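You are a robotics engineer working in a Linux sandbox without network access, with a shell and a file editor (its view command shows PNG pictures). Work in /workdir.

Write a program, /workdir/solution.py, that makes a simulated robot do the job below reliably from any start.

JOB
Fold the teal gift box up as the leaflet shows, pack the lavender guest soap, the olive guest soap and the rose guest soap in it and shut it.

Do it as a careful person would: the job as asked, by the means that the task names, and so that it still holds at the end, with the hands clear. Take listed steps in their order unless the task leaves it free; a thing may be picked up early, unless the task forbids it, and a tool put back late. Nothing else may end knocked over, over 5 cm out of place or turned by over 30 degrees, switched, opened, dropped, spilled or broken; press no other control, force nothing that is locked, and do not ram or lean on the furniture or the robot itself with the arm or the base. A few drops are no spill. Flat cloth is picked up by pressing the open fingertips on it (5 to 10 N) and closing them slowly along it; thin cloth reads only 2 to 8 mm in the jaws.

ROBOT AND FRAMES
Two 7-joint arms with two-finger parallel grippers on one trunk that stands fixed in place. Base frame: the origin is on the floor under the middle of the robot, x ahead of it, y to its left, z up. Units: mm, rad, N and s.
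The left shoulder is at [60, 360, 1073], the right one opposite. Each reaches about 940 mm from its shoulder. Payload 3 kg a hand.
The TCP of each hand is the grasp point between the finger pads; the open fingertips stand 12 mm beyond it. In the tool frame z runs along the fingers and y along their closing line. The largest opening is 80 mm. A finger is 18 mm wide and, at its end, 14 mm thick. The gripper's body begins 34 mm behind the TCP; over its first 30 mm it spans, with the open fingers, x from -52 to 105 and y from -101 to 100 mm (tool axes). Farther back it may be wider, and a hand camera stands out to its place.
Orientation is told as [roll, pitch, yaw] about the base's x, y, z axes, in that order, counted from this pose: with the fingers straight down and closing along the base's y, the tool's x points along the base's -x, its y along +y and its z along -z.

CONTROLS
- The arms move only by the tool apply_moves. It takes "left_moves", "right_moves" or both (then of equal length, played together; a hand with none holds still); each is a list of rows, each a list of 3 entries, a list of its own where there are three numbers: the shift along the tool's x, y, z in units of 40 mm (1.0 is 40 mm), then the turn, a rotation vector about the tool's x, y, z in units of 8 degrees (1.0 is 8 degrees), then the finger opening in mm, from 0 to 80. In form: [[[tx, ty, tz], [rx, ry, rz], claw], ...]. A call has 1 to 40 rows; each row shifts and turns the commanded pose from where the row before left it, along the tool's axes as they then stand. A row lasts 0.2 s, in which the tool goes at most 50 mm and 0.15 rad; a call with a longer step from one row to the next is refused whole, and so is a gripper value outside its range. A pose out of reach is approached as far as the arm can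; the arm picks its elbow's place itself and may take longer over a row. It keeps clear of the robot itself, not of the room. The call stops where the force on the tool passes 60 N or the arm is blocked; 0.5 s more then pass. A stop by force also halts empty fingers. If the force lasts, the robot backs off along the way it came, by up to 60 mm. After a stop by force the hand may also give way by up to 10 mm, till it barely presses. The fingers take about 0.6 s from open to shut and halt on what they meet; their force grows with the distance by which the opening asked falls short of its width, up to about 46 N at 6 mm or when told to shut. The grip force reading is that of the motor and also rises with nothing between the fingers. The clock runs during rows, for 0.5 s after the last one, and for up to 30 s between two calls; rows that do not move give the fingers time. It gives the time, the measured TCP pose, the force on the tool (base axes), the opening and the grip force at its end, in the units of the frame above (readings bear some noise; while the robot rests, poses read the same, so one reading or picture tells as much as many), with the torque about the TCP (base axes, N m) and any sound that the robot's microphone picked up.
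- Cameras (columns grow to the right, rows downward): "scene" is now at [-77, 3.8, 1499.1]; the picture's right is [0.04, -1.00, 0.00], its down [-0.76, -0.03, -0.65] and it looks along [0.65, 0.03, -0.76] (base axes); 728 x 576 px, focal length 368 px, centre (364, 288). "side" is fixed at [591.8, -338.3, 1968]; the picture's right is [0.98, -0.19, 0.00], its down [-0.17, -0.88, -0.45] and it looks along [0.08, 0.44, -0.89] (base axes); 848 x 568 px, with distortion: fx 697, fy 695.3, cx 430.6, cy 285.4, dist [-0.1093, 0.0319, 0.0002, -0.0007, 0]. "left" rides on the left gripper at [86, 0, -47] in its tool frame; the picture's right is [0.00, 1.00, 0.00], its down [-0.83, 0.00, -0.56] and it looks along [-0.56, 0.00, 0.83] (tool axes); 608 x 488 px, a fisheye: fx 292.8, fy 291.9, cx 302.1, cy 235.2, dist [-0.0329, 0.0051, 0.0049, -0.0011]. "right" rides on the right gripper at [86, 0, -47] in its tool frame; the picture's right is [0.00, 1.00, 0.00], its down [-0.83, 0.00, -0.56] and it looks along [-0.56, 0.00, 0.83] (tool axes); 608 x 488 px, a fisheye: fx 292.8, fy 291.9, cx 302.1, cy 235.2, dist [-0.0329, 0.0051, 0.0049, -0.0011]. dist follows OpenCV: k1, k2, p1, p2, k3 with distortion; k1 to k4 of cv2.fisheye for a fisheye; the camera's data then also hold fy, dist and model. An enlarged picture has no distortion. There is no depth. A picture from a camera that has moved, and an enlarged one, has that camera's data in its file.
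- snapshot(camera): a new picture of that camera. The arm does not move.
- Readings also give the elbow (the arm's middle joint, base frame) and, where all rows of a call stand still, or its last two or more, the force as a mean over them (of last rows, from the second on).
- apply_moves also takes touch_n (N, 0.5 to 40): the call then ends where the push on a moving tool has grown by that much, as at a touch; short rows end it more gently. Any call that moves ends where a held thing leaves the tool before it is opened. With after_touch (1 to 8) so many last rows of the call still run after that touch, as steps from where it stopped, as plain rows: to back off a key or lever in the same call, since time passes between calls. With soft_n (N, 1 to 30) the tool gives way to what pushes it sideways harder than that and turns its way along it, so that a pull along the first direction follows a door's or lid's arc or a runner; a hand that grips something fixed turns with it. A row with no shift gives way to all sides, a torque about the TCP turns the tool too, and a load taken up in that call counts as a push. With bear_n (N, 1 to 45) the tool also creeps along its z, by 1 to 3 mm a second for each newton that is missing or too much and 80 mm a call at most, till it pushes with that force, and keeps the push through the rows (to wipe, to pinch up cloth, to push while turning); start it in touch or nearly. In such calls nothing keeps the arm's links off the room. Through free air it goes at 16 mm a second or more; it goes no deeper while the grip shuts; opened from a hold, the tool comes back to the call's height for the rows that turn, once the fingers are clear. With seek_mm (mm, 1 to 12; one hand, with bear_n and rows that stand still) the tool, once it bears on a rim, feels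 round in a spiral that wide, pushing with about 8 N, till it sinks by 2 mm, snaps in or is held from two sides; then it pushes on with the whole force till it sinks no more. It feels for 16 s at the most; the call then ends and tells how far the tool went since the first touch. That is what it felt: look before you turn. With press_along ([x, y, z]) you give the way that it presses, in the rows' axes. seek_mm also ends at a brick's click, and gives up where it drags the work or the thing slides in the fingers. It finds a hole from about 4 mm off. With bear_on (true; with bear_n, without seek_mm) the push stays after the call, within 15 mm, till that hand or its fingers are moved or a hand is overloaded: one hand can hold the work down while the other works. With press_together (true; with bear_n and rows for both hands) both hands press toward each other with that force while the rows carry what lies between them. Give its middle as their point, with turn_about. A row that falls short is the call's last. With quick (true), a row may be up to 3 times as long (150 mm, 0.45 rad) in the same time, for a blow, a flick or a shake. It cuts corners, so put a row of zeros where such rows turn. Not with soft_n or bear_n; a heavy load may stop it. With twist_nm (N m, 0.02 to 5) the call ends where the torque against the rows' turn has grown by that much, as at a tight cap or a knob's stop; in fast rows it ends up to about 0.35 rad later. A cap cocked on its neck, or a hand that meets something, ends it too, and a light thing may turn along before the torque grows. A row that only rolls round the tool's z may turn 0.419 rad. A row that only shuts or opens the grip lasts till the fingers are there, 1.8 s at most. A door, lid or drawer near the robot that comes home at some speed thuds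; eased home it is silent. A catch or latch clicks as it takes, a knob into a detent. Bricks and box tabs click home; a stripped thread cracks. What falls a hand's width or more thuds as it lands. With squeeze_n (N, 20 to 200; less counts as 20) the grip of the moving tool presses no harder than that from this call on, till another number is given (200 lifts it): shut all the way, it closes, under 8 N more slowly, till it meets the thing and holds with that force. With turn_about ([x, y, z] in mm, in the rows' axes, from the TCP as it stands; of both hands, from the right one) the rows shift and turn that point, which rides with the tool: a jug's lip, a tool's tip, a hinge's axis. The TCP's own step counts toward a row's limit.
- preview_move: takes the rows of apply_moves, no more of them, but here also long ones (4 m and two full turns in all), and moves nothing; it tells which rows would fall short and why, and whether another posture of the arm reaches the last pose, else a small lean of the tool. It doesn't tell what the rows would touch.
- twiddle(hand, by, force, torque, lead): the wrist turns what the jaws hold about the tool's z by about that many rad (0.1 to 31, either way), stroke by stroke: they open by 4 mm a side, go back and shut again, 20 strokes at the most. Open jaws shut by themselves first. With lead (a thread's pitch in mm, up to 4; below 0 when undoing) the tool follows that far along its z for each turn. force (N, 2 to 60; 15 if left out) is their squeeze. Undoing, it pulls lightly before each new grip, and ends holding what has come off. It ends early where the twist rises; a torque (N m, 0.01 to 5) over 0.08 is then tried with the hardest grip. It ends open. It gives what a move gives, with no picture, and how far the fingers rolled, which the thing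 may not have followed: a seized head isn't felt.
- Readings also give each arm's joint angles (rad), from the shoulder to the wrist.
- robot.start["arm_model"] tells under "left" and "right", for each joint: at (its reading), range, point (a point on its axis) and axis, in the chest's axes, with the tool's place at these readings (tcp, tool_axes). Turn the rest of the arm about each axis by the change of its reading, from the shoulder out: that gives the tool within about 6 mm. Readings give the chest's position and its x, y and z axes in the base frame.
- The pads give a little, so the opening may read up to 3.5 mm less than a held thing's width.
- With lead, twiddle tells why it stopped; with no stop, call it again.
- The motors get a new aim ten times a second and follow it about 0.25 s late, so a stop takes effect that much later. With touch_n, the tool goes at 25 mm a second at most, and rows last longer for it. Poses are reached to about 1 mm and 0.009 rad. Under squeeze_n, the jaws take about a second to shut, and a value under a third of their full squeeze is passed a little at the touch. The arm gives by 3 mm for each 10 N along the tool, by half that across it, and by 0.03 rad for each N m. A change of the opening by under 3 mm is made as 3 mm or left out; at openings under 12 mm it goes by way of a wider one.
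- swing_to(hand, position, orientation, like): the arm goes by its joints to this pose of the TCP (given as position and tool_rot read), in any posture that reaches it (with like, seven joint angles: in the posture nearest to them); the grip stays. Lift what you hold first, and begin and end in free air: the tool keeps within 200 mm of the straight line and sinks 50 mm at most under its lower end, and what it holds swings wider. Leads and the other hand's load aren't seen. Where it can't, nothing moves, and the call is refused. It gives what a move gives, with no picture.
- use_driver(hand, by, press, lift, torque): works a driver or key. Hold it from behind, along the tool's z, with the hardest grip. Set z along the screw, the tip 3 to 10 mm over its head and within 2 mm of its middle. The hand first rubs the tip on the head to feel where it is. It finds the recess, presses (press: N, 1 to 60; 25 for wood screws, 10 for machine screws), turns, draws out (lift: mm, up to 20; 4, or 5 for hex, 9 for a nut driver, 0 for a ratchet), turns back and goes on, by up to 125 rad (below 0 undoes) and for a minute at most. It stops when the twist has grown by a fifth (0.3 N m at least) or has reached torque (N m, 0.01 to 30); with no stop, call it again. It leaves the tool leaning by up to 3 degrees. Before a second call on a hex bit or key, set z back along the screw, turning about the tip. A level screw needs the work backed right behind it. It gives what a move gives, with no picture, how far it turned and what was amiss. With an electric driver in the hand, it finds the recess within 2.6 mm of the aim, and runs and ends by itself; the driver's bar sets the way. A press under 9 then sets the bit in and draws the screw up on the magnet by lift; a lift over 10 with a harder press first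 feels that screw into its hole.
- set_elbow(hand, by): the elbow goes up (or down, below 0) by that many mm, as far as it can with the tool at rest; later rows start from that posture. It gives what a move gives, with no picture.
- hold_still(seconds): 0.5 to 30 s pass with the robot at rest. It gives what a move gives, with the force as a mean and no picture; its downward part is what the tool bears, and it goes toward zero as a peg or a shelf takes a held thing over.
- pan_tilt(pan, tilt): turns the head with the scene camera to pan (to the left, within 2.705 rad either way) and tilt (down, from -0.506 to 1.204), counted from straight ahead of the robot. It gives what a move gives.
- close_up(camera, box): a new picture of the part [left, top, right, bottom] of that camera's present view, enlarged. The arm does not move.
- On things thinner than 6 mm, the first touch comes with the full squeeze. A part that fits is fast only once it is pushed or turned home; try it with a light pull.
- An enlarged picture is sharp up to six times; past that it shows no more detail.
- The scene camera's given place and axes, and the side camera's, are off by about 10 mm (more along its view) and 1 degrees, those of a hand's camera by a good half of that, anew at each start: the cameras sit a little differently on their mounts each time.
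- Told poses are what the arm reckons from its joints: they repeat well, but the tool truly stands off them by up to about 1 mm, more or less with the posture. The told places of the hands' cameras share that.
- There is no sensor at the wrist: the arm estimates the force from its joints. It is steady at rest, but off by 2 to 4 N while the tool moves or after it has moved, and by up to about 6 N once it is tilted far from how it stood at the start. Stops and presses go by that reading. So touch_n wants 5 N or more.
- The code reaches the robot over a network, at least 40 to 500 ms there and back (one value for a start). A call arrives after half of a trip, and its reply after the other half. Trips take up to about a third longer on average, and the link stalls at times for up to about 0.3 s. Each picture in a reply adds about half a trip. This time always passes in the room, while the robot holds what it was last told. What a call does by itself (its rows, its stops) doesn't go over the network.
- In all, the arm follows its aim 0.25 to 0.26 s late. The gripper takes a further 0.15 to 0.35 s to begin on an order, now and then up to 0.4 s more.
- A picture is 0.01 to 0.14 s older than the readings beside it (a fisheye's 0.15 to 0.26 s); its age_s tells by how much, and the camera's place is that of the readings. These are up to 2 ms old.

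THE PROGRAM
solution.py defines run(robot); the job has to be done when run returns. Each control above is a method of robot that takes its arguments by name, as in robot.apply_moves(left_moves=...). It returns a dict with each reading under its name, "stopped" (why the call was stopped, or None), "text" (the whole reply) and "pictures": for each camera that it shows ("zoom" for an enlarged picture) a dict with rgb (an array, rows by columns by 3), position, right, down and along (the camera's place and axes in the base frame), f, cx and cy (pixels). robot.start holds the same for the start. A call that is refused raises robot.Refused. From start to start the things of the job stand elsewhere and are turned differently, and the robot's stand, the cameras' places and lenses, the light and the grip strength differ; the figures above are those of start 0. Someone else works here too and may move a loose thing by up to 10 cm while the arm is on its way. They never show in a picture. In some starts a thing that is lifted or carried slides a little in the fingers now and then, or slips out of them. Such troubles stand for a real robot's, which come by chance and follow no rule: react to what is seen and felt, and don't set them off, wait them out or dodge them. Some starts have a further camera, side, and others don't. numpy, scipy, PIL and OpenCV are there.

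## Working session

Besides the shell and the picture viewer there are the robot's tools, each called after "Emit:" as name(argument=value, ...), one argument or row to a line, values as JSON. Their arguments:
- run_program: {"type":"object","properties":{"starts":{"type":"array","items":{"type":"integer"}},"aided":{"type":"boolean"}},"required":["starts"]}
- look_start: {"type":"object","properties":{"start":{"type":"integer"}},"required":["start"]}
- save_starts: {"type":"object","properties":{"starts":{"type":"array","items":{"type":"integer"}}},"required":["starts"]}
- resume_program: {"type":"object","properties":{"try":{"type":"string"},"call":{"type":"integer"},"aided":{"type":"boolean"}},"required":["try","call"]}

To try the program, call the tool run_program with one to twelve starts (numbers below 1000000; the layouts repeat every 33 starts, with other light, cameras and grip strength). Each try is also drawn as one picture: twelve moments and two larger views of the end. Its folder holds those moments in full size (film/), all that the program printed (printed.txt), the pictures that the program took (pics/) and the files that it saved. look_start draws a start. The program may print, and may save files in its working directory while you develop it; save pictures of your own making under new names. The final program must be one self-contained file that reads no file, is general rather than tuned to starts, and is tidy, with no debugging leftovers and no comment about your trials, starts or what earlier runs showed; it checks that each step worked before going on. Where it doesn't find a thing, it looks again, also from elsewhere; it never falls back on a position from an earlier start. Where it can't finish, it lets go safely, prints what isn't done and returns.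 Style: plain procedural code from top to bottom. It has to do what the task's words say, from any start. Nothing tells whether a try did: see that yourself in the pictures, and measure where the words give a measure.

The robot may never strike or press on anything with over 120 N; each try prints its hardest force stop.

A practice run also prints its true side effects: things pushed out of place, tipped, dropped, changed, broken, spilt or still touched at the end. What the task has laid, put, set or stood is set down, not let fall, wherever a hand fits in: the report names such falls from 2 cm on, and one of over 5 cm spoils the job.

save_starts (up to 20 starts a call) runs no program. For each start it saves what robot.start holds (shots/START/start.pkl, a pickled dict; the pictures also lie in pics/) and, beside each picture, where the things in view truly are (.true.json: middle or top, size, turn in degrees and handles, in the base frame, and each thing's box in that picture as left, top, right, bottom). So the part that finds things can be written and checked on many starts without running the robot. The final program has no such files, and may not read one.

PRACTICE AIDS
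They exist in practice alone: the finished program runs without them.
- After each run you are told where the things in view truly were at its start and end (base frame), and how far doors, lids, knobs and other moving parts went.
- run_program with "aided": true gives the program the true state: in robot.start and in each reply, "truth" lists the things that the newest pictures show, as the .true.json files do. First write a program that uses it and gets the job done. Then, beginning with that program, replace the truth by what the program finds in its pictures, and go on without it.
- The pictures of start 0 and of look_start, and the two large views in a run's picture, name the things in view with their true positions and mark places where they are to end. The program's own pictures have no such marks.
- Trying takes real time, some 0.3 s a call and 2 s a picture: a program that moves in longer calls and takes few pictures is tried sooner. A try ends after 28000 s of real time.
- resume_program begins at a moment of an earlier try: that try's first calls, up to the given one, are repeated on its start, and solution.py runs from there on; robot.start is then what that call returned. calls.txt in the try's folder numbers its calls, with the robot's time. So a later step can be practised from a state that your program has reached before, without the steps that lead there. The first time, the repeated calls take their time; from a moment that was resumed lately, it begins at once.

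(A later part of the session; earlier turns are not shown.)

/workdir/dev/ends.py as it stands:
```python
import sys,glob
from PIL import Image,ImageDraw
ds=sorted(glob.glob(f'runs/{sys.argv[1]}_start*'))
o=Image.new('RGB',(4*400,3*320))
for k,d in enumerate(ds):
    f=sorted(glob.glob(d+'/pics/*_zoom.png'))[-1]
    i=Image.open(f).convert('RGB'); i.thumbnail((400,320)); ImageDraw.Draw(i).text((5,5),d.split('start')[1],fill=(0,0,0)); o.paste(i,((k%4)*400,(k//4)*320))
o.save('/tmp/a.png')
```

Emit:
run_program(
  starts=[1073,1089,1090,1091,1092,1093,1094,1095,1096,1097,1098,1099],
)

```text
start 1073: the program ran to its end; ended at 1191 s after 573 calls; force stops 0; side effects: none; picture: runs/116_start1073/film.png
truly, at the start (base frame, mm): teal gift box middle [552.0, 159.0, 736.0], turned 18.0 degrees; lavender guest soap middle [504.0, -148.0, 755.0], turned -73.0 degrees; teal gift box inside top [552.0, 161.0, 737.0], turned 18.0 degrees; olive guest soap middle [574.0, -131.0, 755.0], turned -76.0 degrees; rose guest soap middle [644.0, -114.0, 755.0], turned -79.0 degrees; hand towel middle [587.0, -412.0, 1167.0], its own corners [[468.0, -430.0, 1039.0], [706.0, -409.0, 1041.0], [701.0, -386.0, 1049.0], [470.0, -419.0, 1050.0]], 6% lying open; teal gift box back wall middle [527.0, 241.0, 736.0], turned to -0.0 degrees (shut 90.0, open 0.0); teal gift box right back ear middle [642.0, 277.0, 736.0], turned to 0.0 degrees (shut 90.0, open 0.0); teal gift box right side middle [667.0, 195.0, 736.0], turned to 0.0 degrees (shut 90.0, open 0.0); teal gift box lid middle [502.0, 318.0, 736.0], turned to -0.0 degrees (shut 90.0, open 0.0); soap drying board middle [574.0, -131.0, 739.0], turned -76.0 degrees; teal gift box front wall middle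 [578.0, 77.0, 736.0], turned to -0.0 degrees (shut 90.0, open 0.0); teal gift box right lid wing middle [606.0, 353.0, 736.0], turned to 0.0 degrees (shut 90.0, open 0.0); teal gift box right front ear middle [694.0, 112.0, 736.0], turned to -0.0 degrees (shut 90.0, open 0.0); teal gift box wall top middle [587.0, 51.0, 736.0], turned to -0.0 degrees (shut 90.0, open 0.0); teal gift box left back ear middle [412.0, 204.0, 736.0], turned to 0.0 degrees (shut 90.0, open 0.0)
truly, at the end (base frame, mm): teal gift box middle [500.0, 157.0, 736.0], turned 10.0 degrees; lavender guest soap middle [540.0, 171.0, 748.0], turned -81.0 degrees; teal gift box inside top [500.0, 159.0, 737.0], turned 10.0 degrees; olive guest soap middle [498.0, 164.0, 748.0], turned -81.0 degrees; rose guest soap middle [460.0, 158.0, 748.0], turned -81.0 degrees; hand towel middle [587.0, -412.0, 1167.0], its own corners [[468.0, -430.0, 1039.0], [706.0, -409.0, 1041.0], [701.0, -386.0, 1049.0], [470.0, -419.0, 1050.0]], 6% lying open; teal gift box left back ear middle [421.0, 203.0, 760.0], turned to 89.5 degrees (shut 90.0, open 0.0); teal gift box back wall middle [489.0, 219.0, 760.0], turned to 87.5 degrees (shut 90.0, open 0.0); teal gift box right back ear middle [559.0, 226.0, 760.0], turned to 89.5 degrees (shut 90.0, open 0.0); teal gift box lid middle [499.0, 164.0, 782.0], turned to 94.7 degrees (shut 90.0, open 0.0)
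truly, parts that move: teal gift box back wall turns from 90 (shut) to 0 (open) degrees: -0 at the start, -0.4 to 90.5 on the way, 87.5 at the end; teal gift box right back ear turns from 90 (shut) to 0 (open) degrees: 0 at the start, 0 to 150.3 on the way, 89.5 at the end; teal gift box right side turns from 90 (shut) to 0 (open) degrees: 0 at the start, 0 to 132.6 on the way, 89.6 at the end; teal gift box lid turns from 90 (shut) to 0 (open) degrees: -0 at the start, -0.4 to 94.7 on the way, 94.7 at the end; teal gift box front wall turns from 90 (shut) to 0 (open) degrees: -0 at the start, -0 to 94.9 on the way, 89.4 at the end; teal gift box right lid wing turns from 90 (shut) to 0 (open) degrees: 0 at the start, 0 to 160.3 on the way, 92.5 at the end; teal gift box right front ear turns from 90 (shut) to 0 (open) degrees: -0 at the start, -0 to 133.5 on the way, 89.6 at the end; teal gift box wall top turns from 90 (shut) to 0 (open) degrees: -0 at the start, -0 to 98.1 on the way, 91.2 at the end
The box is folded, packed and shut.

start 1089: the program ran to its end; ended at 1176 s after 555 calls; force stops 0; side effects: none; picture: runs/116_start1089/film.png
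truly, at the start (base frame, mm): teal gift box middle [627.0, 319.0, 744.0], turned -25.0 degrees; lavender guest soap middle [842.0, -42.0, 763.0], turned 80.0 degrees; teal gift box inside top [627.0, 320.0, 746.0], turned -25.0 degrees; olive guest soap middle [772.0, -26.0, 763.0], turned 77.0 degrees; rose guest soap middle [702.0, -10.0, 763.0], turned 74.0 degrees; hand towel middle [774.0, -368.0, 1175.0], its own corners [[656.0, -394.0, 1047.0], [892.0, -356.0, 1049.0], [885.0, -334.0, 1057.0], [657.0, -382.0, 1059.0]], 6% lying open; teal gift box left front ear middle [480.0, 291.0, 744.0], turned to -0.0 degrees (shut 90.0, open 0.0); teal gift box left side middle [518.0, 370.0, 744.0], turned to 0.0 degrees (shut 90.0, open 0.0); teal gift box front wall middle [590.0, 241.0, 744.0], turned to -0.0 degrees (shut 90.0, open 0.0); teal gift box wall top middle [578.0, 216.0, 744.0], turned to -0.0 degrees (shut 90.0, open 0.0); teal gift box inner wall middle [567.0, 192.0, 744.0], turned to -0.0 degrees (shut 90.0, open 0.0); teal gift box left back ear middle [555.0, 447.0, 744.0], turned to 0.0 degrees (shut 90.0, open 0.0); teal gift box back wall middle [664.0, 396.0, 744.0], turned to -0.0 degrees (shut 90.0, open 0.0); soap drying board middle [772.0, -26.0, 748.0], turned 77.0 degrees; teal gift box left lid wing middle [600.0, 518.0, 744.0], turned to 0.0 degrees (shut 90.0, open 0.0); teal gift box right front ear middle [698.0, 188.0, 744.0], turned to -0.0 degrees (shut 90.0, open 0.0)
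truly, at the end (base frame, mm): teal gift box middle [567.0, 146.0, 744.0], turned 9.0 degrees; lavender guest soap middle [604.0, 161.0, 756.0], turned -82.0 degrees; teal gift box inside top [567.0, 148.0, 746.0], turned 9.0 degrees; olive guest soap middle [562.0, 154.0, 756.0], turned 99.0 degrees; rose guest soap middle [519.0, 147.0, 756.0], turned -82.0 degrees; teal gift box left back ear middle [489.0, 192.0, 768.0], turned to 89.4 degrees (shut 90.0, open 0.0); hand towel middle [774.0, -368.0, 1175.0], its own corners [[656.0, -394.0, 1047.0], [892.0, -356.0, 1049.0], [885.0, -334.0, 1057.0], [657.0, -382.0, 1059.0]], 6% lying open
truly, parts that move: teal gift box left front ear turns from 90 (shut) to 0 (open) degrees: -0 at the start, -0 to 129.5 on the way, 89.6 at the end; teal gift box left side turns from 90 (shut) to 0 (open) degrees: 0 at the start, 0 to 134 on the way, 89.7 at the end; teal gift box front wall turns from 90 (shut) to 0 (open) degrees: -0 at the start, -0.6 to 90.5 on the way, 89.4 at the end; teal gift box wall top turns from 90 (shut) to 0 (open) degrees: -0 at the start, -0.9 to 98.2 on the way, 91.4 at the end; teal gift box inner wall turns from 90 (shut) to 0 (open) degrees: -0 at the start, -0.7 to 114.4 on the way, 87.8 at the end; teal gift box left back ear turns from 90 (shut) to 0 (open) degrees: 0 at the start, 0 to 151 on the way, 89.4 at the end; teal gift box back wall turns from 90 (shut) to 0 (open) degrees: -0 at the start, -0.4 to 90.5 on the way, 87.6 at the end; teal gift box left lid wing turns from 90 (shut) to 0 (open) degrees: 0 at the start, 0 to 161.7 on the way, 93.4 at the end
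The box is folded, packed and shut.

start 1090: the program ran to its end; ended at 1099 s after 540 calls; force stops 0; side effects: none; picture: runs/116_start1090/film.png
truly, at the start (base frame, mm): teal gift box middle [531.0, 290.0, 748.0], turned -78.0 degrees; lavender guest soap middle [476.0, -48.0, 767.0], turned -125.0 degrees; teal gift box inside top [532.0, 291.0, 749.0], turned -78.0 degrees; olive guest soap middle [533.0, -92.0, 767.0], turned -128.0 degrees; rose guest soap middle [589.0, -137.0, 767.0], turned -131.0 degrees; hand towel middle [634.0, -367.0, 1179.0], its own corners [[516.0, -393.0, 1051.0], [751.0, -354.0, 1053.0], [745.0, -332.0, 1061.0], [517.0, -382.0, 1062.0]], 6% lying open; teal gift box left side middle [505.0, 408.0, 748.0], turned to 0.0 degrees (shut 90.0, open 0.0); teal gift box left back ear middle [588.0, 426.0, 748.0], turned to 0.0 degrees (shut 90.0, open 0.0); teal gift box back wall middle [614.0, 308.0, 748.0], turned to -0.0 degrees (shut 90.0, open 0.0); teal gift box left front ear middle [420.0, 389.0, 748.0], turned to -0.0 degrees (shut 90.0, open 0.0); teal gift box front wall middle [447.0, 272.0, 748.0], turned to -0.0 degrees (shut 90.0, open 0.0); teal gift box wall top middle [420.0, 266.0, 748.0], turned to -0.0 degrees (shut 90.0, open 0.0); soap drying board middle [533.0, -92.0, 751.0], turned -128.0 degrees; teal gift box left lid wing middle [672.0, 433.0, 748.0], turned to 0.0 degrees (shut 90.0, open 0.0); teal gift box inner wall middle [394.0, 260.0, 748.0], turned to -0.0 degrees (shut 90.0, open 0.0); teal gift box lid middle [693.0, 326.0, 748.0], turned to -0.0 degrees (shut 90.0, open 0.0)
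truly, at the end (base frame, mm): teal gift box middle [461.0, 195.0, 748.0], turned 9.0 degrees; lavender guest soap middle [500.0, 209.0, 760.0], turned 98.0 degrees; teal gift box inside top [461.0, 197.0, 749.0], turned 9.0 degrees; olive guest soap middle [458.0, 202.0, 760.0], turned 98.0 degrees; rose guest soap middle [416.0, 196.0, 760.0], turned 99.0 degrees; hand towel middle [634.0, -367.0, 1179.0], its own corners [[516.0, -393.0, 1051.0], [751.0, -354.0, 1053.0], [745.0, -332.0, 1061.0], [517.0, -382.0, 1062.0]], 6% lying open; teal gift box left back ear middle [384.0, 242.0, 772.0], turned to 89.4 degrees (shut 90.0, open 0.0); teal gift box back wall middle [452.0, 257.0, 772.0], turned to 87.6 degrees (shut 90.0, open 0.0); teal gift box right back ear middle [521.0, 264.0, 772.0], turned to 89.4 degrees (shut 90.0, open 0.0); teal gift box lid middle [460.0, 202.0, 793.0], turned to 95.4 degrees (shut 90.0, open 0.0); teal gift box left lid wing middle [371.0, 186.0, 775.0], turned to 93.4 degrees (shut 90.0, open 0.0); teal gift box left side middle [366.0, 180.0, 772.0], turned to 89.7 degrees (shut 90.0, open 0.0); teal gift box right lid wing middle [551.0, 214.0, 775.0], turned to 93.3 degrees (shut 90.0, open 0.0); teal gift box right side middle [557.0, 210.0, 772.0], turned to 89.7 degrees (shut 90.0, open 0.0); soap drying board middle [533.0, -92.0, 751.0], turned -128.0 degrees; small yellow t-shirt middle [600.0, 723.0, 777.0], its own corners (two of the hem, then the upper outer ends) [[550.0, 697.0, 748.0], [550.0, 760.0, 748.0], [564.0, 813.0, 747.0], [647.0, 714.0, 747.0]], the middle of its top edge [579.0, 771.0, 780.0], 21% lying open
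truly, parts that move: teal gift box left side turns from 90 (shut) to 0 (open) degrees: 0 at the start, 0 to 135.1 on the way, 89.7 at the end; teal gift box left back ear turns from 90 (shut) to 0 (open) degrees: 0 at the start, -1.7 to 149.6 on the way, 89.4 at the end; teal gift box back wall turns from 90 (shut) to 0 (open) degrees: -0 at the start, -0.6 to 90.5 on the way, 87.6 at the end; teal gift box left front ear turns from 90 (shut) to 0 (open) degrees: -0 at the start, -1.7 to 126.4 on the way, 89.6 at the end; teal gift box front wall turns from 90 (shut) to 0 (open) degrees: -0 at the start, -0 to 90.5 on the way, 89.4 at the end; teal gift box wall top turns from 90 (shut) to 0 (open) degrees: -0 at the start, -0 to 97.9 on the way, 92.4 at the end; teal gift box left lid wing turns from 90 (shut) to 0 (open) degrees: 0 at the start, 0 to 160.8 on the way, 93.4 at the end; teal gift box inner wall turns from 90 (shut) to 0 (open) degrees: -0 at the start, -0 to 112.2 on the way, 86.8 at the end
fold_back_wall: the box was not carried all the way
The box is folded, packed and shut.

start 1091: the program ran to its end; ended at 1297 s after 569 calls; force stops 0; side effects: none; picture: runs/116_start1091/film.png
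truly, at the start (base frame, mm): teal gift box middle [520.0, 352.0, 737.0], turned 23.0 degrees; lavender guest soap middle [825.0, 20.0, 756.0], turned 83.0 degrees; teal gift box inside top [519.0, 354.0, 738.0], turned 23.0 degrees; olive guest soap middle [755.0, 32.0, 756.0], turned 80.0 degrees; rose guest soap middle [684.0, 44.0, 756.0], turned 77.0 degrees; teal gift box back wall middle [486.0, 431.0, 737.0], turned to -0.0 degrees (shut 90.0, open 0.0); teal gift box lid middle [454.0, 505.0, 737.0], turned to -0.0 degrees (shut 90.0, open 0.0); teal gift box left lid wing middle [352.0, 464.0, 737.0], turned to 0.0 degrees (shut 90.0, open 0.0); teal gift box left back ear middle [375.0, 383.0, 737.0], turned to 0.0 degrees (shut 90.0, open 0.0); teal gift box lid flap middle [424.0, 575.0, 737.0], turned to 0.0 degrees (shut 90.0, open 0.0); teal gift box right lid wing middle [554.0, 551.0, 737.0], turned to 0.0 degrees (shut 90.0, open 0.0); teal gift box right back ear middle [597.0, 478.0, 737.0], turned to 0.0 degrees (shut 90.0, open 0.0); teal gift box left side middle [409.0, 305.0, 737.0], turned to 0.0 degrees (shut 90.0, open 0.0); teal gift box right side middle [631.0, 400.0, 737.0], turned to 0.0 degrees (shut 90.0, open 0.0); teal gift box front wall middle [553.0, 273.0, 737.0], turned to -0.0 degrees (shut 90.0, open 0.0); teal gift box wall top middle [564.0, 248.0, 737.0], turned to -0.0 degrees (shut 90.0, open 0.0)
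truly, at the end (base frame, mm): teal gift box middle [508.0, 186.0, 737.0], turned 8.0 degrees; lavender guest soap middle [541.0, 197.0, 749.0], turned -81.0 degrees; teal gift box inside top [507.0, 188.0, 738.0], turned 8.0 degrees; olive guest soap middle [499.0, 191.0, 749.0], turned 97.0 degrees; rose guest soap middle [458.0, 184.0, 749.0], turned 99.0 degrees; hand towel middle [694.0, -288.0, 1168.0], its own corners [[577.0, -320.0, 1040.0], [810.0, -271.0, 1042.0], [803.0, -249.0, 1050.0], [577.0, -309.0, 1051.0]], 6% lying open; teal gift box left back ear middle [431.0, 235.0, 761.0], turned to 89.4 degrees (shut 90.0, open 0.0); teal gift box back wall middle [499.0, 248.0, 761.0], turned to 87.6 degrees (shut 90.0, open 0.0); teal gift box left lid wing middle [417.0, 179.0, 764.0], turned to 93.6 degrees (shut 90.0, open 0.0); teal gift box lid middle [507.0, 193.0, 781.0], turned to 95.7 degrees (shut 90.0, open 0.0); teal gift box left side middle [412.0, 173.0, 761.0], turned to 90.1 degrees (shut 90.0, open 0.0); teal gift box right back ear middle [569.0, 254.0, 761.0], turned to 89.4 degrees (shut 90.0, open 0.0)
truly, parts that move: teal gift box back wall turns from 90 (shut) to 0 (open) degrees: -0 at the start, -0.5 to 90.5 on the way, 87.6 at the end; teal gift box lid turns from 90 (shut) to 0 (open) degrees: -0 at the start, -0.4 to 95.7 on the way, 95.7 at the end; teal gift box left lid wing turns from 90 (shut) to 0 (open) degrees: 0 at the start, -0.1 to 160.2 on the way, 93.6 at the end; teal gift box left back ear turns from 90 (shut) to 0 (open) degrees: 0 at the start, -1 to 149.9 on the way, 89.4 at the end; teal gift box lid flap turns from 90 (shut) to 0 (open) degrees: 0 at the start, 0 to 113 on the way, 83.9 at the end; teal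 gift box right lid wing turns from 90 (shut) to 0 (open) degrees: 0 at the start, 0 to 160.2 on the way, 93.5 at the end; teal gift box right back ear turns from 90 (shut) to 0 (open) degrees: 0 at the start, -1.8 to 151.1 on the way, 89.4 at the end; teal gift box left side turns from 90 (shut) to 0 (open) degrees: 0 at the start, 0 to 134.7 on the way, 90.1 at the end
The box is folded, packed and shut.

start 1092: the program ran to its end; ended at 1226 s after 489 calls; force stops 0; side effects: none; picture: runs/116_start1092/film.png
truly, at the start (base frame, mm): teal gift box middle [502.0, -53.0, 750.0], turned -85.0 degrees; lavender guest soap middle [589.0, -343.0, 769.0], turned 93.0 degrees; teal gift box inside top [504.0, -53.0, 751.0], turned -85.0 degrees; olive guest soap middle [517.0, -342.0, 769.0], turned 90.0 degrees; rose guest soap middle [445.0, -341.0, 769.0], turned 87.0 degrees; teal gift box left side middle [493.0, 67.0, 750.0], turned to 0.0 degrees (shut 90.0, open 0.0); teal gift box left front ear middle [405.0, 60.0, 750.0], turned to -0.0 degrees (shut 90.0, open 0.0); teal gift box left back ear middle [577.0, 74.0, 750.0], turned to 0.0 degrees (shut 90.0, open 0.0); teal gift box front wall middle [417.0, -60.0, 750.0], turned to -0.0 degrees (shut 90.0, open 0.0); teal gift box back wall middle [588.0, -46.0, 750.0], turned to -0.0 degrees (shut 90.0, open 0.0); teal gift box wall top middle [389.0, -62.0, 750.0], turned to -0.0 degrees (shut 90.0, open 0.0); hand towel middle [384.0, -671.0, 1181.0], its own corners [[267.0, -643.0, 1053.0], [495.0, -712.0, 1055.0], [499.0, -689.0, 1063.0], [273.0, -633.0, 1064.0]], 6% lying open; teal gift box inner wall middle [363.0, -64.0, 750.0], turned to -0.0 degrees (shut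 90.0, open 0.0); teal gift box left lid wing middle [662.0, 70.0, 750.0], turned to 0.0 degrees (shut 90.0, open 0.0); teal gift box lid middle [668.0, -40.0, 750.0], turned to -0.0 degrees (shut 90.0, open 0.0); soap drying board middle [517.0, -342.0, 753.0], turned 90.0 degrees
truly, at the end (base frame, mm): teal gift box middle [561.0, -95.0, 750.0], turned -11.0 degrees; lavender guest soap middle [603.0, -95.0, 762.0], turned 78.0 degrees; teal gift box inside top [561.0, -94.0, 751.0], turned -11.0 degrees; olive guest soap middle [562.0, -87.0, 762.0], turned 78.0 degrees; rose guest soap middle [522.0, -80.0, 762.0], turned 78.0 degrees; teal gift box left front ear middle [484.0, -140.0, 774.0], turned to 89.6 degrees (shut 90.0, open 0.0); teal gift box wall top middle [550.0, -153.0, 798.0], turned to 91.4 degrees (shut 90.0, open 0.0); hand towel middle [384.0, -671.0, 1181.0], its own corners [[267.0, -644.0, 1053.0], [494.0, -711.0, 1055.0], [499.0, -688.0, 1063.0], [273.0, -636.0, 1064.0]], 6% lying open; soap drying board middle [517.0, -342.0, 753.0], turned 90.0 degrees; teal gift box left side middle [466.0, -77.0, 774.0], turned to 89.8 degrees (shut 90.0, open 0.0); teal gift box front wall middle [549.0, -156.0, 774.0], turned to 89.4 degrees (shut 90.0, open 0.0); teal gift box left lid wing middle [473.0, -73.0, 777.0], turned to 94.0 degrees (shut 90.0, open 0.0); teal gift box inner wall middle [551.0, -149.0, 774.0], turned to 87.7 degrees (shut 90.0, open 0.0); teal gift box lid flap middle [551.0, -145.0, 772.0], turned to 83.9 degrees (shut 90.0, open 0.0); teal gift box lid middle [562.0, -88.0, 794.0], turned to 95.7 degrees (shut 90.0, open 0.0); teal gift box right front ear middle [616.0, -165.0, 774.0], turned to 89.6 degrees (shut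 90.0, open 0.0)
truly, parts that move: teal gift box left side turns from 90 (shut) to 0 (open) degrees: 0 at the start, 0 to 132.9 on the way, 89.8 at the end; teal gift box left front ear turns from 90 (shut) to 0 (open) degrees: -0 at the start, -0 to 129.6 on the way, 89.6 at the end; teal gift box left back ear turns from 90 (shut) to 0 (open) degrees: 0 at the start, 0 to 149.6 on the way, 89.5 at the end; teal gift box front wall turns from 90 (shut) to 0 (open) degrees: -0 at the start, -0 to 90.5 on the way, 89.4 at the end; teal gift box back wall turns from 90 (shut) to 0 (open) degrees: -0 at the start, -0.7 to 90.5 on the way, 87.6 at the end; teal gift box wall top turns from 90 (shut) to 0 (open) degrees: -0 at the start, -0 to 94.7 on the way, 91.4 at the end; teal gift box inner wall turns from 90 (shut) to 0 (open) degrees: -0 at the start, -0 to 109.3 on the way, 87.7 at the end; teal gift box left lid wing turns from 90 (shut) to 0 (open) degrees: 0 at the start, 0 to 161.1 on the way, 94 at the end
The box is folded, packed and shut.

start 1093: the program ran to its end; ended at 1114 s after 549 calls; force stops 0; side effects: none; picture: runs/116_start1093/film.png
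truly, at the start (base frame, mm): teal gift box middle [683.0, 279.0, 736.0], turned -175.0 degrees; lavender guest soap middle [886.0, -60.0, 755.0], turned 107.0 degrees; teal gift box inside top [683.0, 277.0, 738.0], turned -175.0 degrees; olive guest soap middle [816.0, -77.0, 755.0], turned 104.0 degrees; rose guest soap middle [746.0, -95.0, 755.0], turned 101.0 degrees; teal gift box right side middle [563.0, 268.0, 736.0], turned to 0.0 degrees (shut 90.0, open 0.0); teal gift box right front ear middle [555.0, 355.0, 736.0], turned to -0.0 degrees (shut 90.0, open 0.0); teal gift box right back ear middle [571.0, 183.0, 736.0], turned to 0.0 degrees (shut 90.0, open 0.0); hand towel middle [776.0, -370.0, 1168.0], its own corners [[658.0, -398.0, 1040.0], [893.0, -356.0, 1041.0], [886.0, -334.0, 1050.0], [659.0, -386.0, 1051.0]], 6% lying open; teal gift box front wall middle [675.0, 364.0, 736.0], turned to -0.0 degrees (shut 90.0, open 0.0); teal gift box wall top middle [673.0, 391.0, 736.0], turned to -0.0 degrees (shut 90.0, open 0.0); teal gift box back wall middle [691.0, 193.0, 736.0], turned to -0.0 degrees (shut 90.0, open 0.0); teal gift box inner wall middle [670.0, 418.0, 736.0], turned to -0.0 degrees (shut 90.0, open 0.0); soap drying board middle [816.0, -77.0, 740.0], turned 104.0 degrees; teal gift box lid flap middle [705.0, 37.0, 736.0], turned to 0.0 degrees (shut 90.0, open 0.0); teal gift box right lid wing middle [589.0, 100.0, 736.0], turned to 0.0 degrees (shut 90.0, open 0.0)
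truly, at the end (base frame, mm): teal gift box middle [615.0, 83.0, 736.0], turned 9.0 degrees; lavender guest soap middle [651.0, 95.0, 748.0], turned -84.0 degrees; teal gift box inside top [615.0, 85.0, 738.0], turned 9.0 degrees; olive guest soap middle [610.0, 90.0, 748.0], turned -83.0 degrees; rose guest soap middle [568.0, 84.0, 748.0], turned 98.0 degrees; hand towel middle [776.0, -370.0, 1168.0], its own corners [[658.0, -398.0, 1040.0], [893.0, -356.0, 1041.0], [886.0, -334.0, 1050.0], [659.0, -386.0, 1051.0]], 6% lying open
truly, parts that move: teal gift box right side turns from 90 (shut) to 0 (open) degrees: 0 at the start, 0 to 133.2 on the way, 89.7 at the end; teal gift box right front ear turns from 90 (shut) to 0 (open) degrees: -0 at the start, -0 to 131.5 on the way, 89.6 at the end; teal gift box right back ear turns from 90 (shut) to 0 (open) degrees: 0 at the start, 0 to 152.3 on the way, 89.4 at the end; teal gift box front wall turns from 90 (shut) to 0 (open) degrees: -0 at the start, -0 to 90.5 on the way, 89.4 at the end; teal gift box wall top turns from 90 (shut) to 0 (open) degrees: -0 at the start, -0 to 98.1 on the way, 92.5 at the end; teal gift box back wall turns from 90 (shut) to 0 (open) degrees: -0 at the start, -0.5 to 90.5 on the way, 87.6 at the end; teal gift box inner wall turns from 90 (shut) to 0 (open) degrees: -0 at the start, -0 to 108 on the way, 86.7 at the end; teal gift box lid flap turns from 90 (shut) to 0 (open) degrees: 0 at the start, 0 to 114.1 on the way, 84.2 at the end
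pack_soap: the fingers did not get down beside the lavender soap
The box is folded, packed and shut.

start 1094: the program ran to its end; ended at 1356 s after 705 calls; force stops 1, the hardest at 85 N; side effects: none; picture: runs/116_start1094/film.png
truly, at the start (base frame, mm): teal gift box middle [680.0, -30.0, 742.0], turned 20.0 degrees; lavender guest soap middle [507.0, -253.0, 761.0], turned -102.0 degrees; teal gift box inside top [680.0, -28.0, 743.0], turned 20.0 degrees; olive guest soap middle [576.0, -271.0, 761.0], turned -105.0 degrees; rose guest soap middle [646.0, -290.0, 761.0], turned -108.0 degrees; teal gift box left lid wing middle [520.0, 92.0, 742.0], turned to 0.0 degrees (shut 90.0, open 0.0); teal gift box left back ear middle [538.0, 10.0, 742.0], turned to 0.0 degrees (shut 90.0, open 0.0); teal gift box left side middle [567.0, -71.0, 742.0], turned to 0.0 degrees (shut 90.0, open 0.0); teal gift box lid middle [624.0, 127.0, 742.0], turned to -0.0 degrees (shut 90.0, open 0.0); teal gift box back wall middle [651.0, 51.0, 742.0], turned to -0.0 degrees (shut 90.0, open 0.0); soap drying board middle [576.0, -271.0, 745.0], turned -105.0 degrees; teal gift box lid flap middle [598.0, 198.0, 742.0], turned to 0.0 degrees (shut 90.0, open 0.0); hand towel middle [551.0, -582.0, 1173.0], its own corners [[431.0, -563.0, 1045.0], [665.0, -613.0, 1047.0], [667.0, -590.0, 1055.0], [437.0, -553.0, 1056.0]], 6% lying open; teal gift box left front ear middle [597.0, -153.0, 742.0], turned to -0.0 degrees (shut 90.0, open 0.0); teal gift box right lid wing middle [726.0, 167.0, 742.0], turned to 0.0 degrees (shut 90.0, open 0.0); teal gift box front wall middle [710.0, -110.0, 742.0], turned to -0.0 degrees (shut 90.0, open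 0.0)
truly, at the end (base frame, mm): teal gift box middle [631.0, -11.0, 742.0], turned -12.0 degrees; lavender guest soap middle [674.0, -14.0, 754.0], turned -102.0 degrees; teal gift box inside top [631.0, -10.0, 743.0], turned -12.0 degrees; olive guest soap middle [621.0, -2.0, 754.0], turned 168.0 degrees; rose guest soap middle [574.0, 7.0, 754.0], turned -101.0 degrees; hand towel middle [551.0, -582.0, 1173.0], its own corners [[431.0, -563.0, 1045.0], [665.0, -613.0, 1047.0], [667.0, -590.0, 1055.0], [437.0, -553.0, 1056.0]], 6% lying open; soap drying board middle [576.0, -271.0, 745.0], turned -105.0 degrees
truly, parts that move: teal gift box left lid wing turns from 90 (shut) to 0 (open) degrees: 0 at the start, 0 to 161.5 on the way, 93.9 at the end; teal gift box left back ear turns from 90 (shut) to 0 (open) degrees: 0 at the start, -0.8 to 148.8 on the way, 89.4 at the end; teal gift box left side turns from 90 (shut) to 0 (open) degrees: 0 at the start, 0 to 134.6 on the way, 89.8 at the end; teal gift box lid turns from 90 (shut) to 0 (open) degrees: -0 at the start, -0.8 to 95.7 on the way, 95.7 at the end; teal gift box back wall turns from 90 (shut) to 0 (open) degrees: -0 at the start, -0.7 to 90.5 on the way, 87.6 at the end; teal gift box lid flap turns from 90 (shut) to 0 (open) degrees: 0 at the start, 0 to 116.3 on the way, 83.9 at the end; teal gift box left front ear turns from 90 (shut) to 0 (open) degrees: -0 at the start, -0.8 to 129.8 on the way, 89.6 at the end; teal gift box right lid wing turns from 90 (shut) to 0 (open) degrees: 0 at the start, 0 to 159.8 on the way, 92.9 at the end
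pack_soap: the fingers did not get down beside the lavender soap
pack_soap: the right hand did not get where it was sent (stopped in row 5 (right hand): the held thing left the tool; the commanded pose is now the measured one)
pack_soap: the fingers did not get down beside the olive soap
shut_lid: the left hand did not get where it was sent (stopped in row 6 (left hand): the force on the tool passed its limit at 85 N (the readings are from after the stop); the commanded pose is now the measured one)
The box is folded, packed and shut.

start 1095: the program ran to its end; ended at 1460 s after 616 calls; force stops 0; side effects: none; picture: runs/116_start1095/film.png
truly, at the start (base frame, mm): teal gift box middle [673.0, 318.0, 746.0], turned -162.0 degrees; lavender guest soap middle [673.0, -58.0, 765.0], turned -85.0 degrees; teal gift box inside top [673.0, 316.0, 747.0], turned -162.0 degrees; olive guest soap middle [745.0, -55.0, 765.0], turned -88.0 degrees; rose guest soap middle [817.0, -52.0, 765.0], turned -91.0 degrees; teal gift box right side middle [558.0, 281.0, 746.0], turned to 0.0 degrees (shut 90.0, open 0.0); teal gift box right front ear middle [531.0, 364.0, 746.0], turned to -0.0 degrees (shut 90.0, open 0.0); teal gift box front wall middle [646.0, 399.0, 746.0], turned to -0.0 degrees (shut 90.0, open 0.0); teal gift box wall top middle [638.0, 425.0, 746.0], turned to -0.0 degrees (shut 90.0, open 0.0); teal gift box inner wall middle [630.0, 451.0, 746.0], turned to -0.0 degrees (shut 90.0, open 0.0); teal gift box right back ear middle [585.0, 200.0, 746.0], turned to 0.0 degrees (shut 90.0, open 0.0); teal gift box back wall middle [699.0, 236.0, 746.0], turned to -0.0 degrees (shut 90.0, open 0.0); teal gift box left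 side middle [788.0, 355.0, 746.0], turned to 0.0 degrees (shut 90.0, open 0.0); teal gift box left front ear middle [761.0, 438.0, 746.0], turned to -0.0 degrees (shut 90.0, open 0.0); teal gift box right lid wing middle [621.0, 123.0, 746.0], turned to 0.0 degrees (shut 90.0, open 0.0); teal gift box lid middle [724.0, 160.0, 746.0], turned to -0.0 degrees (shut 90.0, open 0.0)
truly, at the end (base frame, mm): teal gift box middle [584.0, 154.0, 746.0], turned 9.0 degrees; lavender guest soap middle [624.0, 167.0, 758.0], turned -81.0 degrees; teal gift box inside top [584.0, 155.0, 747.0], turned 9.0 degrees; olive guest soap middle [582.0, 161.0, 758.0], turned -81.0 degrees; rose guest soap middle [539.0, 154.0, 758.0], turned 99.0 degrees; teal gift box left back ear middle [506.0, 200.0, 770.0], turned to 89.4 degrees (shut 90.0, open 0.0); hand towel middle [774.0, -334.0, 1177.0], its own corners [[656.0, -360.0, 1049.0], [891.0, -322.0, 1051.0], [885.0, -300.0, 1059.0], [657.0, -348.0, 1060.0]], 6% lying open
truly, parts that move: teal gift box right side turns from 90 (shut) to 0 (open) degrees: 0 at the start, 0 to 133 on the way, 89.7 at the end; teal gift box right front ear turns from 90 (shut) to 0 (open) degrees: -0 at the start, -0 to 129.1 on the way, 89.6 at the end; teal gift box front wall turns from 90 (shut) to 0 (open) degrees: -0 at the start, -0 to 90.6 on the way, 89.4 at the end; teal gift box wall top turns from 90 (shut) to 0 (open) degrees: -0 at the start, -1.2 to 98.2 on the way, 91.7 at the end; teal gift box inner wall turns from 90 (shut) to 0 (open) degrees: -0 at the start, -0.8 to 114.6 on the way, 87.5 at the end; teal gift box right back ear turns from 90 (shut) to 0 (open) degrees: 0 at the start, 0 to 151.5 on the way, 89.4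 at the end; teal gift box back wall turns from 90 (shut) to 0 (open) degrees: -0 at the start, -0.4 to 90.5 on the way, 87.5 at the end; teal gift box left side turns from 90 (shut) to 0 (open) degrees: 0 at the start, 0 to 134.6 on the way, 89.7 at the end
The box is folded, packed and shut.

start 1096: the program ran to its end; ended at 1198 s after 569 calls; force stops 0; side effects: none; picture: runs/116_start1096/film.png
truly, at the start (base frame, mm): teal gift box middle [696.0, 344.0, 750.0], turned 43.0 degrees; lavender guest soap middle [761.0, -45.0, 769.0], turned 19.0 degrees; teal gift box inside top [695.0, 345.0, 751.0], turned 43.0 degrees; olive guest soap middle [741.0, 24.0, 769.0], turned 16.0 degrees; rose guest soap middle [721.0, 94.0, 769.0], turned 13.0 degrees; hand towel middle [709.0, -305.0, 1181.0], its own corners [[589.0, -321.0, 1053.0], [828.0, -304.0, 1055.0], [823.0, -281.0, 1063.0], [591.0, -309.0, 1064.0]], 6% lying open; teal gift box left lid wing middle [501.0, 392.0, 750.0], turned to 0.0 degrees (shut 90.0, open 0.0); teal gift box lid middle [582.0, 465.0, 750.0], turned to -0.0 degrees (shut 90.0, open 0.0); teal gift box left back ear middle [550.0, 323.0, 750.0], turned to 0.0 degrees (shut 90.0, open 0.0); teal gift box lid flap middle [530.0, 520.0, 750.0], turned to 0.0 degrees (shut 90.0, open 0.0); teal gift box back wall middle [637.0, 406.0, 750.0], turned to -0.0 degrees (shut 90.0, open 0.0); teal gift box left side middle [609.0, 261.0, 750.0], turned to 0.0 degrees (shut 90.0, open 0.0); teal gift box right lid wing middle [660.0, 542.0, 750.0], turned to 0.0 degrees (shut 90.0, open 0.0); teal gift box right back ear middle [725.0, 489.0, 750.0], turned to 0.0 degrees (shut 90.0, open 0.0); teal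 gift box left front ear middle [669.0, 198.0, 750.0], turned to -0.0 degrees (shut 90.0, open 0.0); soap drying board middle [741.0, 24.0, 753.0], turned 16.0 degrees
truly, at the end (base frame, mm): teal gift box middle [550.0, 193.0, 750.0], turned 4.0 degrees; lavender guest soap middle [590.0, 205.0, 762.0], turned -86.0 degrees; teal gift box inside top [550.0, 195.0, 751.0], turned 4.0 degrees; olive guest soap middle [546.0, 201.0, 762.0], turned 94.0 degrees; rose guest soap middle [504.0, 200.0, 762.0], turned 95.0 degrees; hand towel middle [709.0, -305.0, 1181.0], its own corners [[589.0, -321.0, 1053.0], [828.0, -304.0, 1055.0], [823.0, -281.0, 1063.0], [591.0, -309.0, 1064.0]], 6% lying open; teal gift box left back ear middle [476.0, 246.0, 774.0], turned to 89.4 degrees (shut 90.0, open 0.0); teal gift box back wall middle [545.0, 256.0, 774.0], turned to 87.6 degrees (shut 90.0, open 0.0); teal gift box left lid wing middle [459.0, 192.0, 777.0], turned to 92.9 degrees (shut 90.0, open 0.0); teal gift box left side middle [454.0, 186.0, 774.0], turned to 89.8 degrees (shut 90.0, open 0.0); teal gift box lid middle [550.0, 200.0, 795.0], turned to 95.5 degrees (shut 90.0, open 0.0); teal gift box right back ear middle [615.0, 257.0, 774.0], turned to 89.4 degrees (shut 90.0, open 0.0)
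truly, parts that move: teal gift box left lid wing turns from 90 (shut) to 0 (open) degrees: 0 at the start, 0 to 159.9 on the way, 92.9 at the end; teal gift box lid turns from 90 (shut) to 0 (open) degrees: -0 at the start, -0.3 to 95.5 on the way, 95.5 at the end; teal gift box left back ear turns from 90 (shut) to 0 (open) degrees: 0 at the start, 0 to 147.8 on the way, 89.4 at the end; teal gift box lid flap turns from 90 (shut) to 0 (open) degrees: 0 at the start, 0 to 113.9 on the way, 84.1 at the end; teal gift box back wall turns from 90 (shut) to 0 (open) degrees: -0 at the start, -0.6 to 90.5 on the way, 87.6 at the end; teal gift box left side turns from 90 (shut) to 0 (open) degrees: 0 at the start, 0 to 133.6 on the way, 89.8 at the end; teal gift box right lid wing turns from 90 (shut) to 0 (open) degrees: 0 at the start, 0 to 161.7 on the way, 94 at the end; teal gift box right back ear turns from 90 (shut) to 0 (open) degrees: 0 at the start, 0 to 149.9 on the way, 89.4 at the end
The box is folded, packed and shut.

start 1097: the program ran to its end; ended at 1237 s after 531 calls; force stops 0; side effects: none; picture: runs/116_start1097/film.png
truly, at the start (base frame, mm): teal gift box middle [684.0, 201.0, 751.0], turned -4.0 degrees; lavender guest soap middle [682.0, -241.0, 770.0], turned -3.0 degrees; teal gift box inside top [684.0, 203.0, 752.0], turned -4.0 degrees; olive guest soap middle [689.0, -169.0, 770.0], turned -6.0 degrees; rose guest soap middle [696.0, -97.0, 770.0], turned -9.0 degrees; teal gift box left side middle [563.0, 210.0, 751.0], turned to 0.0 degrees (shut 90.0, open 0.0); teal gift box left back ear middle [570.0, 295.0, 751.0], turned to 0.0 degrees (shut 90.0, open 0.0); hand towel middle [762.0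, -480.0, 1182.0], its own corners [[641.0, -494.0, 1054.0], [880.0, -480.0, 1056.0], [875.0, -457.0, 1064.0], [643.0, -483.0, 1065.0]], 6% lying open; soap drying board middle [689.0, -169.0, 754.0], turned -6.0 degrees; teal gift box left front ear middle [557.0, 123.0, 751.0], turned to -0.0 degrees (shut 90.0, open 0.0); teal gift box left lid wing middle [587.0, 378.0, 751.0], turned to 0.0 degrees (shut 90.0, open 0.0); teal gift box back wall middle [690.0, 287.0, 751.0], turned to -0.0 degrees (shut 90.0, open 0.0); teal gift box front wall middle [677.0, 116.0, 751.0], turned to -0.0 degrees (shut 90.0, open 0.0); teal gift box lid middle [696.0, 367.0, 751.0], turned to -0.0 degrees (shut 90.0, open 0.0); teal gift box wall top middle [675.0, 89.0, 751.0], turned to -0.0 degrees (shut 90.0, open 0.0); teal gift box inner wall middle [673.0, 62.0, 751.0], turned to -0.0 degrees (shut 90.0, open 0.0)
truly, at the end (base frame, mm): teal gift box middle [611.0, 96.0, 751.0], turned 5.0 degrees; lavender guest soap middle [652.0, 107.0, 763.0], turned -86.0 degrees; teal gift box inside top [611.0, 98.0, 752.0], turned 5.0 degrees; olive guest soap middle [607.0, 104.0, 763.0], turned -86.0 degrees; rose guest soap middle [565.0, 100.0, 763.0], turned -86.0 degrees
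truly, parts that move: teal gift box left side turns from 90 (shut) to 0 (open) degrees: 0 at the start, 0 to 133.3 on the way, 89.5 at the end; teal gift box left back ear turns from 90 (shut) to 0 (open) degrees: 0 at the start, 0 to 148.9 on the way, 89.5 at the end; teal gift box left front ear turns from 90 (shut) to 0 (open) degrees: -0 at the start, -0 to 128.4 on the way, 89.6 at the end; teal gift box left lid wing turns from 90 (shut) to 0 (open) degrees: 0 at the start, 0 to 162.8 on the way, 95.6 at the end; teal gift box back wall turns from 90 (shut) to 0 (open) degrees: -0 at the start, -1.5 to 90.5 on the way, 88.7 at the end; teal gift box front wall turns from 90 (shut) to 0 (open) degrees: -0 at the start, -0 to 90.5 on the way, 89.4 at the end; teal gift box lid turns from 90 (shut) to 0 (open) degrees: -0 at the start, -0.8 to 93.7 on the way, 93.7 at the end; teal gift box wall top turns from 90 (shut) to 0 (open) degrees: -0 at the start, -1.1 to 98.3 on the way, 91.3 at the end
The box is folded, packed and shut.

start 1098: the program ran to its end; ended at 1101 s after 552 calls; force stops 0; side effects: none; picture: runs/116_start1098/film.png
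truly, at the start (base frame, mm): teal gift box middle [604.0, 285.0, 736.0], turned 6.0 degrees; lavender guest soap middle [695.0, 26.0, 755.0], turned 136.0 degrees; teal gift box inside top [604.0, 287.0, 738.0], turned 6.0 degrees; olive guest soap middle [643.0, -23.0, 755.0], turned 133.0 degrees; rose guest soap middle [590.0, -72.0, 755.0], turned 130.0 degrees; teal gift box left side middle [484.0, 273.0, 736.0], turned to 0.0 degrees (shut 90.0, open 0.0); teal gift box left front ear middle [493.0, 186.0, 736.0], turned to -0.0 degrees (shut 90.0, open 0.0); teal gift box left back ear middle [476.0, 358.0, 736.0], turned to 0.0 degrees (shut 90.0, open 0.0); teal gift box front wall middle [613.0, 200.0, 736.0], turned to -0.0 degrees (shut 90.0, open 0.0); teal gift box back wall middle [596.0, 371.0, 736.0], turned to -0.0 degrees (shut 90.0, open 0.0); teal gift box left lid wing middle [478.0, 443.0, 736.0], turned to 0.0 degrees (shut 90.0, open 0.0); teal gift box wall top middle [615.0, 173.0, 736.0], turned to -0.0 degrees (shut 90.0, open 0.0); soap drying board middle [643.0, -23.0, 740.0], turned 133.0 degrees; teal gift box inner wall middle [618.0, 146.0, 736.0], turned to -0.0 degrees (shut 90.0, open 0.0); teal gift box lid middle [588.0, 451.0, 736.0], turned to -0.0 degrees (shut 90.0, open 0.0); hand towel middle [580.0, -400.0, 1167.0], its own corners [[459.0, -406.0, 1039.0], [698.0, -408.0, 1041.0], [695.0, -384.0, 1049.0], [462.0, -395.0, 1051.0]], 6% lying open
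truly, at the end (base frame, mm): teal gift box middle [509.0, 195.0, 736.0], turned 0.0 degrees; lavender guest soap middle [548.0, 204.0, 748.0], turned 89.0 degrees; teal gift box inside top [509.0, 197.0, 738.0], turned 0.0 degrees; olive guest soap middle [505.0, 204.0, 748.0], turned 90.0 degrees; rose guest soap middle [462.0, 204.0, 748.0], turned 90.0 degrees; hand towel middle [580.0, -400.0, 1167.0], its own corners [[459.0, -406.0, 1039.0], [698.0, -408.0, 1041.0], [695.0, -384.0, 1049.0], [462.0, -395.0, 1051.0]], 6% lying open; teal gift box left back ear middle [439.0, 254.0, 760.0], turned to 89.4 degrees (shut 90.0, open 0.0); teal gift box back wall middle [508.0, 258.0, 760.0], turned to 87.9 degrees (shut 90.0, open 0.0); teal gift box left lid wing middle [418.0, 200.0, 764.0], turned to 93.5 degrees (shut 90.0, open 0.0); teal gift box left side middle [412.0, 195.0, 760.0], turned to 89.6 degrees (shut 90.0, open 0.0); teal gift box lid middle [509.0, 202.0, 781.0], turned to 94.7 degrees (shut 90.0, open 0.0); teal gift box right back ear middle [578.0, 254.0, 760.0], turned to 89.4 degrees (shut 90.0, open 0.0)
truly, parts that move: teal gift box left side turns from 90 (shut) to 0 (open) degrees: 0 at the start, 0 to 133.3 on the way, 89.6 at the end; teal gift box left front ear turns from 90 (shut) to 0 (open) degrees: -0 at the start, -0 to 131.3 on the way, 89.6 at the end; teal gift box left back ear turns from 90 (shut) to 0 (open) degrees: 0 at the start, 0 to 149.7 on the way, 89.4 at the end; teal gift box front wall turns from 90 (shut) to 0 (open) degrees: -0 at the start, -0 to 95.2 on the way, 89.4 at the end; teal gift box back wall turns from 90 (shut) to 0 (open) degrees: -0 at the start, -0.6 to 90.5 on the way, 87.9 at the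 end; teal gift box left lid wing turns from 90 (shut) to 0 (open) degrees: 0 at the start, 0 to 160.8 on the way, 93.5 at the end; teal gift box wall top turns from 90 (shut) to 0 (open) degrees: -0 at the start, -1 to 97.4 on the way, 90.7 at the end; teal gift box inner wall turns from 90 (shut) to 0 (open) degrees: -0 at the start, -1.5 to 110.6 on the way, 88.4 at the end
The box is folded, packed and shut.

start 1099: the program ran to its end; ended at 1101 s after 568 calls; force stops 0; side effects: none; picture: runs/116_start1099/film.png
truly, at the start (base frame, mm): teal gift box middle [583.0, 199.0, 743.0], turned -33.0 degrees; lavender guest soap middle [587.0, -118.0, 762.0], turned 143.0 degrees; teal gift box inside top [584.0, 200.0, 744.0], turned -33.0 degrees; olive guest soap middle [540.0, -173.0, 762.0], turned 140.0 degrees; rose guest soap middle [494.0, -228.0, 762.0], turned 137.0 degrees; soap drying board middle [540.0, -173.0, 746.0], turned 140.0 degrees; teal gift box left back ear middle [530.0, 336.0, 743.0], turned to 0.0 degrees (shut 90.0, open 0.0); teal gift box left lid wing middle [585.0, 400.0, 743.0], turned to 0.0 degrees (shut 90.0, open 0.0); teal gift box back wall middle [630.0, 270.0, 743.0], turned to -0.0 degrees (shut 90.0, open 0.0); teal gift box lid middle [675.0, 337.0, 743.0], turned to -0.0 degrees (shut 90.0, open 0.0); teal gift box left side middle [482.0, 265.0, 743.0], turned to 0.0 degrees (shut 90.0, open 0.0); teal gift box lid flap middle [717.0, 401.0, 743.0], turned to 0.0 degrees (shut 90.0, open 0.0); hand towel middle [605.0, -461.0, 1174.0], its own corners [[485.0, -479.0, 1046.0], [723.0, -458.0, 1048.0], [718.0, -435.0, 1056.0], [487.0, -468.0, 1057.0]], 6% lying open; teal gift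 box right lid wing middle [768.0, 279.0, 743.0], turned to 0.0 degrees (shut 90.0, open 0.0); teal gift box right back ear middle [731.0, 203.0, 743.0], turned to 0.0 degrees (shut 90.0, open 0.0); teal gift box left front ear middle [434.0, 192.0, 743.0], turned to -0.0 degrees (shut 90.0, open 0.0)
truly, at the end (base frame, mm): teal gift box middle [508.0, 136.0, 743.0], turned 9.0 degrees; lavender guest soap middle [548.0, 148.0, 755.0], turned 99.0 degrees; teal gift box inside top [508.0, 137.0, 744.0], turned 9.0 degrees; olive guest soap middle [504.0, 145.0, 755.0], turned 98.0 degrees; rose guest soap middle [465.0, 135.0, 755.0], turned 98.0 degrees; hand towel middle [605.0, -461.0, 1174.0], its own corners [[485.0, -479.0, 1046.0], [723.0, -458.0, 1048.0], [718.0, -435.0, 1056.0], [487.0, -468.0, 1057.0]], 6% lying open; teal gift box left back ear middle [430.0, 182.0, 767.0], turned to 89.4 degrees (shut 90.0, open 0.0); soap drying board middle [540.0, -173.0, 746.0], turned 140.0 degrees; teal gift box back wall middle [498.0, 197.0, 767.0], turned to 87.7 degrees (shut 90.0, open 0.0); small yellow t-shirt middle [655.0, 628.0, 771.0], its own corners (two of the hem, then the upper outer ends) [[603.0, 605.0, 743.0], [608.0, 669.0, 742.0], [625.0, 720.0, 742.0], [701.0, 616.0, 742.0]], the middle of its top edge [637.0, 677.0, 774.0], 21% lying open
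truly, parts that move: teal gift box left back ear turns from 90 (shut) to 0 (open) degrees: 0 at the start, 0 to 150.6 on the way, 89.4 at the end; teal gift box left lid wing turns from 90 (shut) to 0 (open) degrees: 0 at the start, 0 to 160.4 on the way, 93.1 at the end; teal gift box back wall turns from 90 (shut) to 0 (open) degrees: -0 at the start, -0.5 to 90.5 on the way, 87.7 at the end; teal gift box lid turns from 90 (shut) to 0 (open) degrees: -0 at the start, -0.5 to 95.4 on the way, 95.4 at the end; teal gift box left side turns from 90 (shut) to 0 (open) degrees: 0 at the start, 0 to 133.8 on the way, 89.8 at the end; teal gift box lid flap turns from 90 (shut) to 0 (open) degrees: 0 at the start, 0 to 114.2 on the way, 84.2 at the end; teal gift box right lid wing turns from 90 (shut) to 0 (open) degrees: 0 at the start, 0 to 161.8 on the way, 93.7 at the end; teal gift box right back ear turns from 90 (shut) to 0 (open) degrees: 0 at the start, 0 to 149.5 on the way, 89.4 at the end
pack_soap: the fingers did not get the olive soap
The box is folded, packed and shut.
```

```bash
cd /workdir && ls runs/116_start1094/pics/*.png | xargs -n1 basename | tail -22 | tr '\n' ' '; echo; tail -n 110 runs/116_start1094/calls.txt | awk '{printf "%s:%s:%s ", $1,$2,substr($4,1,3)}'; echo; sed -n '/^def raise_lid/,$p' src/p6_lid.py | head -0; grep -n '^def ' src/p6_lid.py; python dev/ends.py 116
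```

```text
682_zoom.png 683_zoom.png 684_zoom.png 685_zoom.png 686_zoom.png 687_zoom.png 688_zoom.png 689_zoom.png 690_zoom.png 691_zoom.png 692_zoom.png 693_zoom.png 694_zoom.png 695_zoom.png 696_zoom.png 697_zoom.png 698_zoom.png 699_zoom.png 703_right.png 723_zoom.png 752_zoom.png 763_zoom.png 
596:1173.7:swi 597:1174.9:app 598:1175.0:sna 599:1179.0:swi 600:1180.9:app 601:1181.0:clo 602:1181.5:clo 603:1182.0:clo 604:1182.6:clo 605:1183.2:clo 606:1183.8:clo 607:1184.3:clo 608:1184.7:clo 609:1185.2:clo 610:1185.6:clo 611:1186.0:clo 612:1186.5:clo 613:1187.0:clo 614:1187.4:clo 615:1187.9:clo 616:1188.3:clo 617:1188.8:clo 618:1189.2:clo 619:1191.0:app 620:1194.6:swi 621:1195.7:app 622:1195.8:sna 623:1199.8:swi 624:1201.7:app 625:1201.8:clo 626:1202.3:clo 627:1202.9:clo 628:1203.4:clo 629:1204.0:clo 630:1204.6:clo 631:1205.2:clo 632:1205.7:clo 633:1206.2:clo 634:1206.6:clo 635:1207.1:clo 636:1207.5:clo 637:1208.0:clo 638:1208.4:clo 639:1208.9:clo 640:1209.3:clo 641:1209.8:clo 642:1210.2:clo 643:1210.7:clo 644:1212.5:app 645:1216.1:swi 646:1217.2:app 647:1217.3:sna 648:1219.9:app 649:1221.3:app 650:1224.2:app 651:1226.0:app 652:1227.5:app 653:1229.8:swi 654:1231.9:app 655:1233.5:app 656:1234.8:app 657:1235.8:app 658:1237.5:app 659:1239.1:app 660:1240.6:app 661:1242.0:app 662:1243.5:app 663:1245.9:swi 664:1247.9:app 665:1251.6:swi 666:1253.4:app 667:1253.6:clo 668:1257.2:app 669:1260.9:swi 670:1262.1:app 671:1263.5:app 672:1266.4:app 673:1268.3:app 674:1269.7:app 675:1272.0:swi 676:1273.8:app 677:1282.5:app 678:1285.2:app 679:1286.0:app 680:1287.5:app 681:1289.3:app 682:1293.0:app 683:1297.6:app 684:1299.3:app 685:1301.2:app 686:1304.9:swi 687:1306.6:app 688:1308.2:app 689:1314.9:hol 690:1319.3:app 691:1321.3:app 692:1325.0:hol 693:1327.8:swi 694:1329.8:app 695:1330.0:clo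 696:1332.0:app 697:1335.0:swi 698:1336.2:app 699:1339.3:app 700:1344.0:hol 701:1346.2:app 702:1349.8:hol 703:1353.1:swi 704:1355.3:app 705:1355.5:clo 
8:def on_front_wall(heading, opening, height=30):
12:def take_tray(heading):
20:def carry_tray(heading, goal):
36:def leave_tray(heading):
46:def bring_tray(needs):
58:def fold_back_wall():
70:def fold_wing(hand):
77:def fold_flap():
84:def tuck_flap():
122:def lid_excess():
142:def shut_lid():
```

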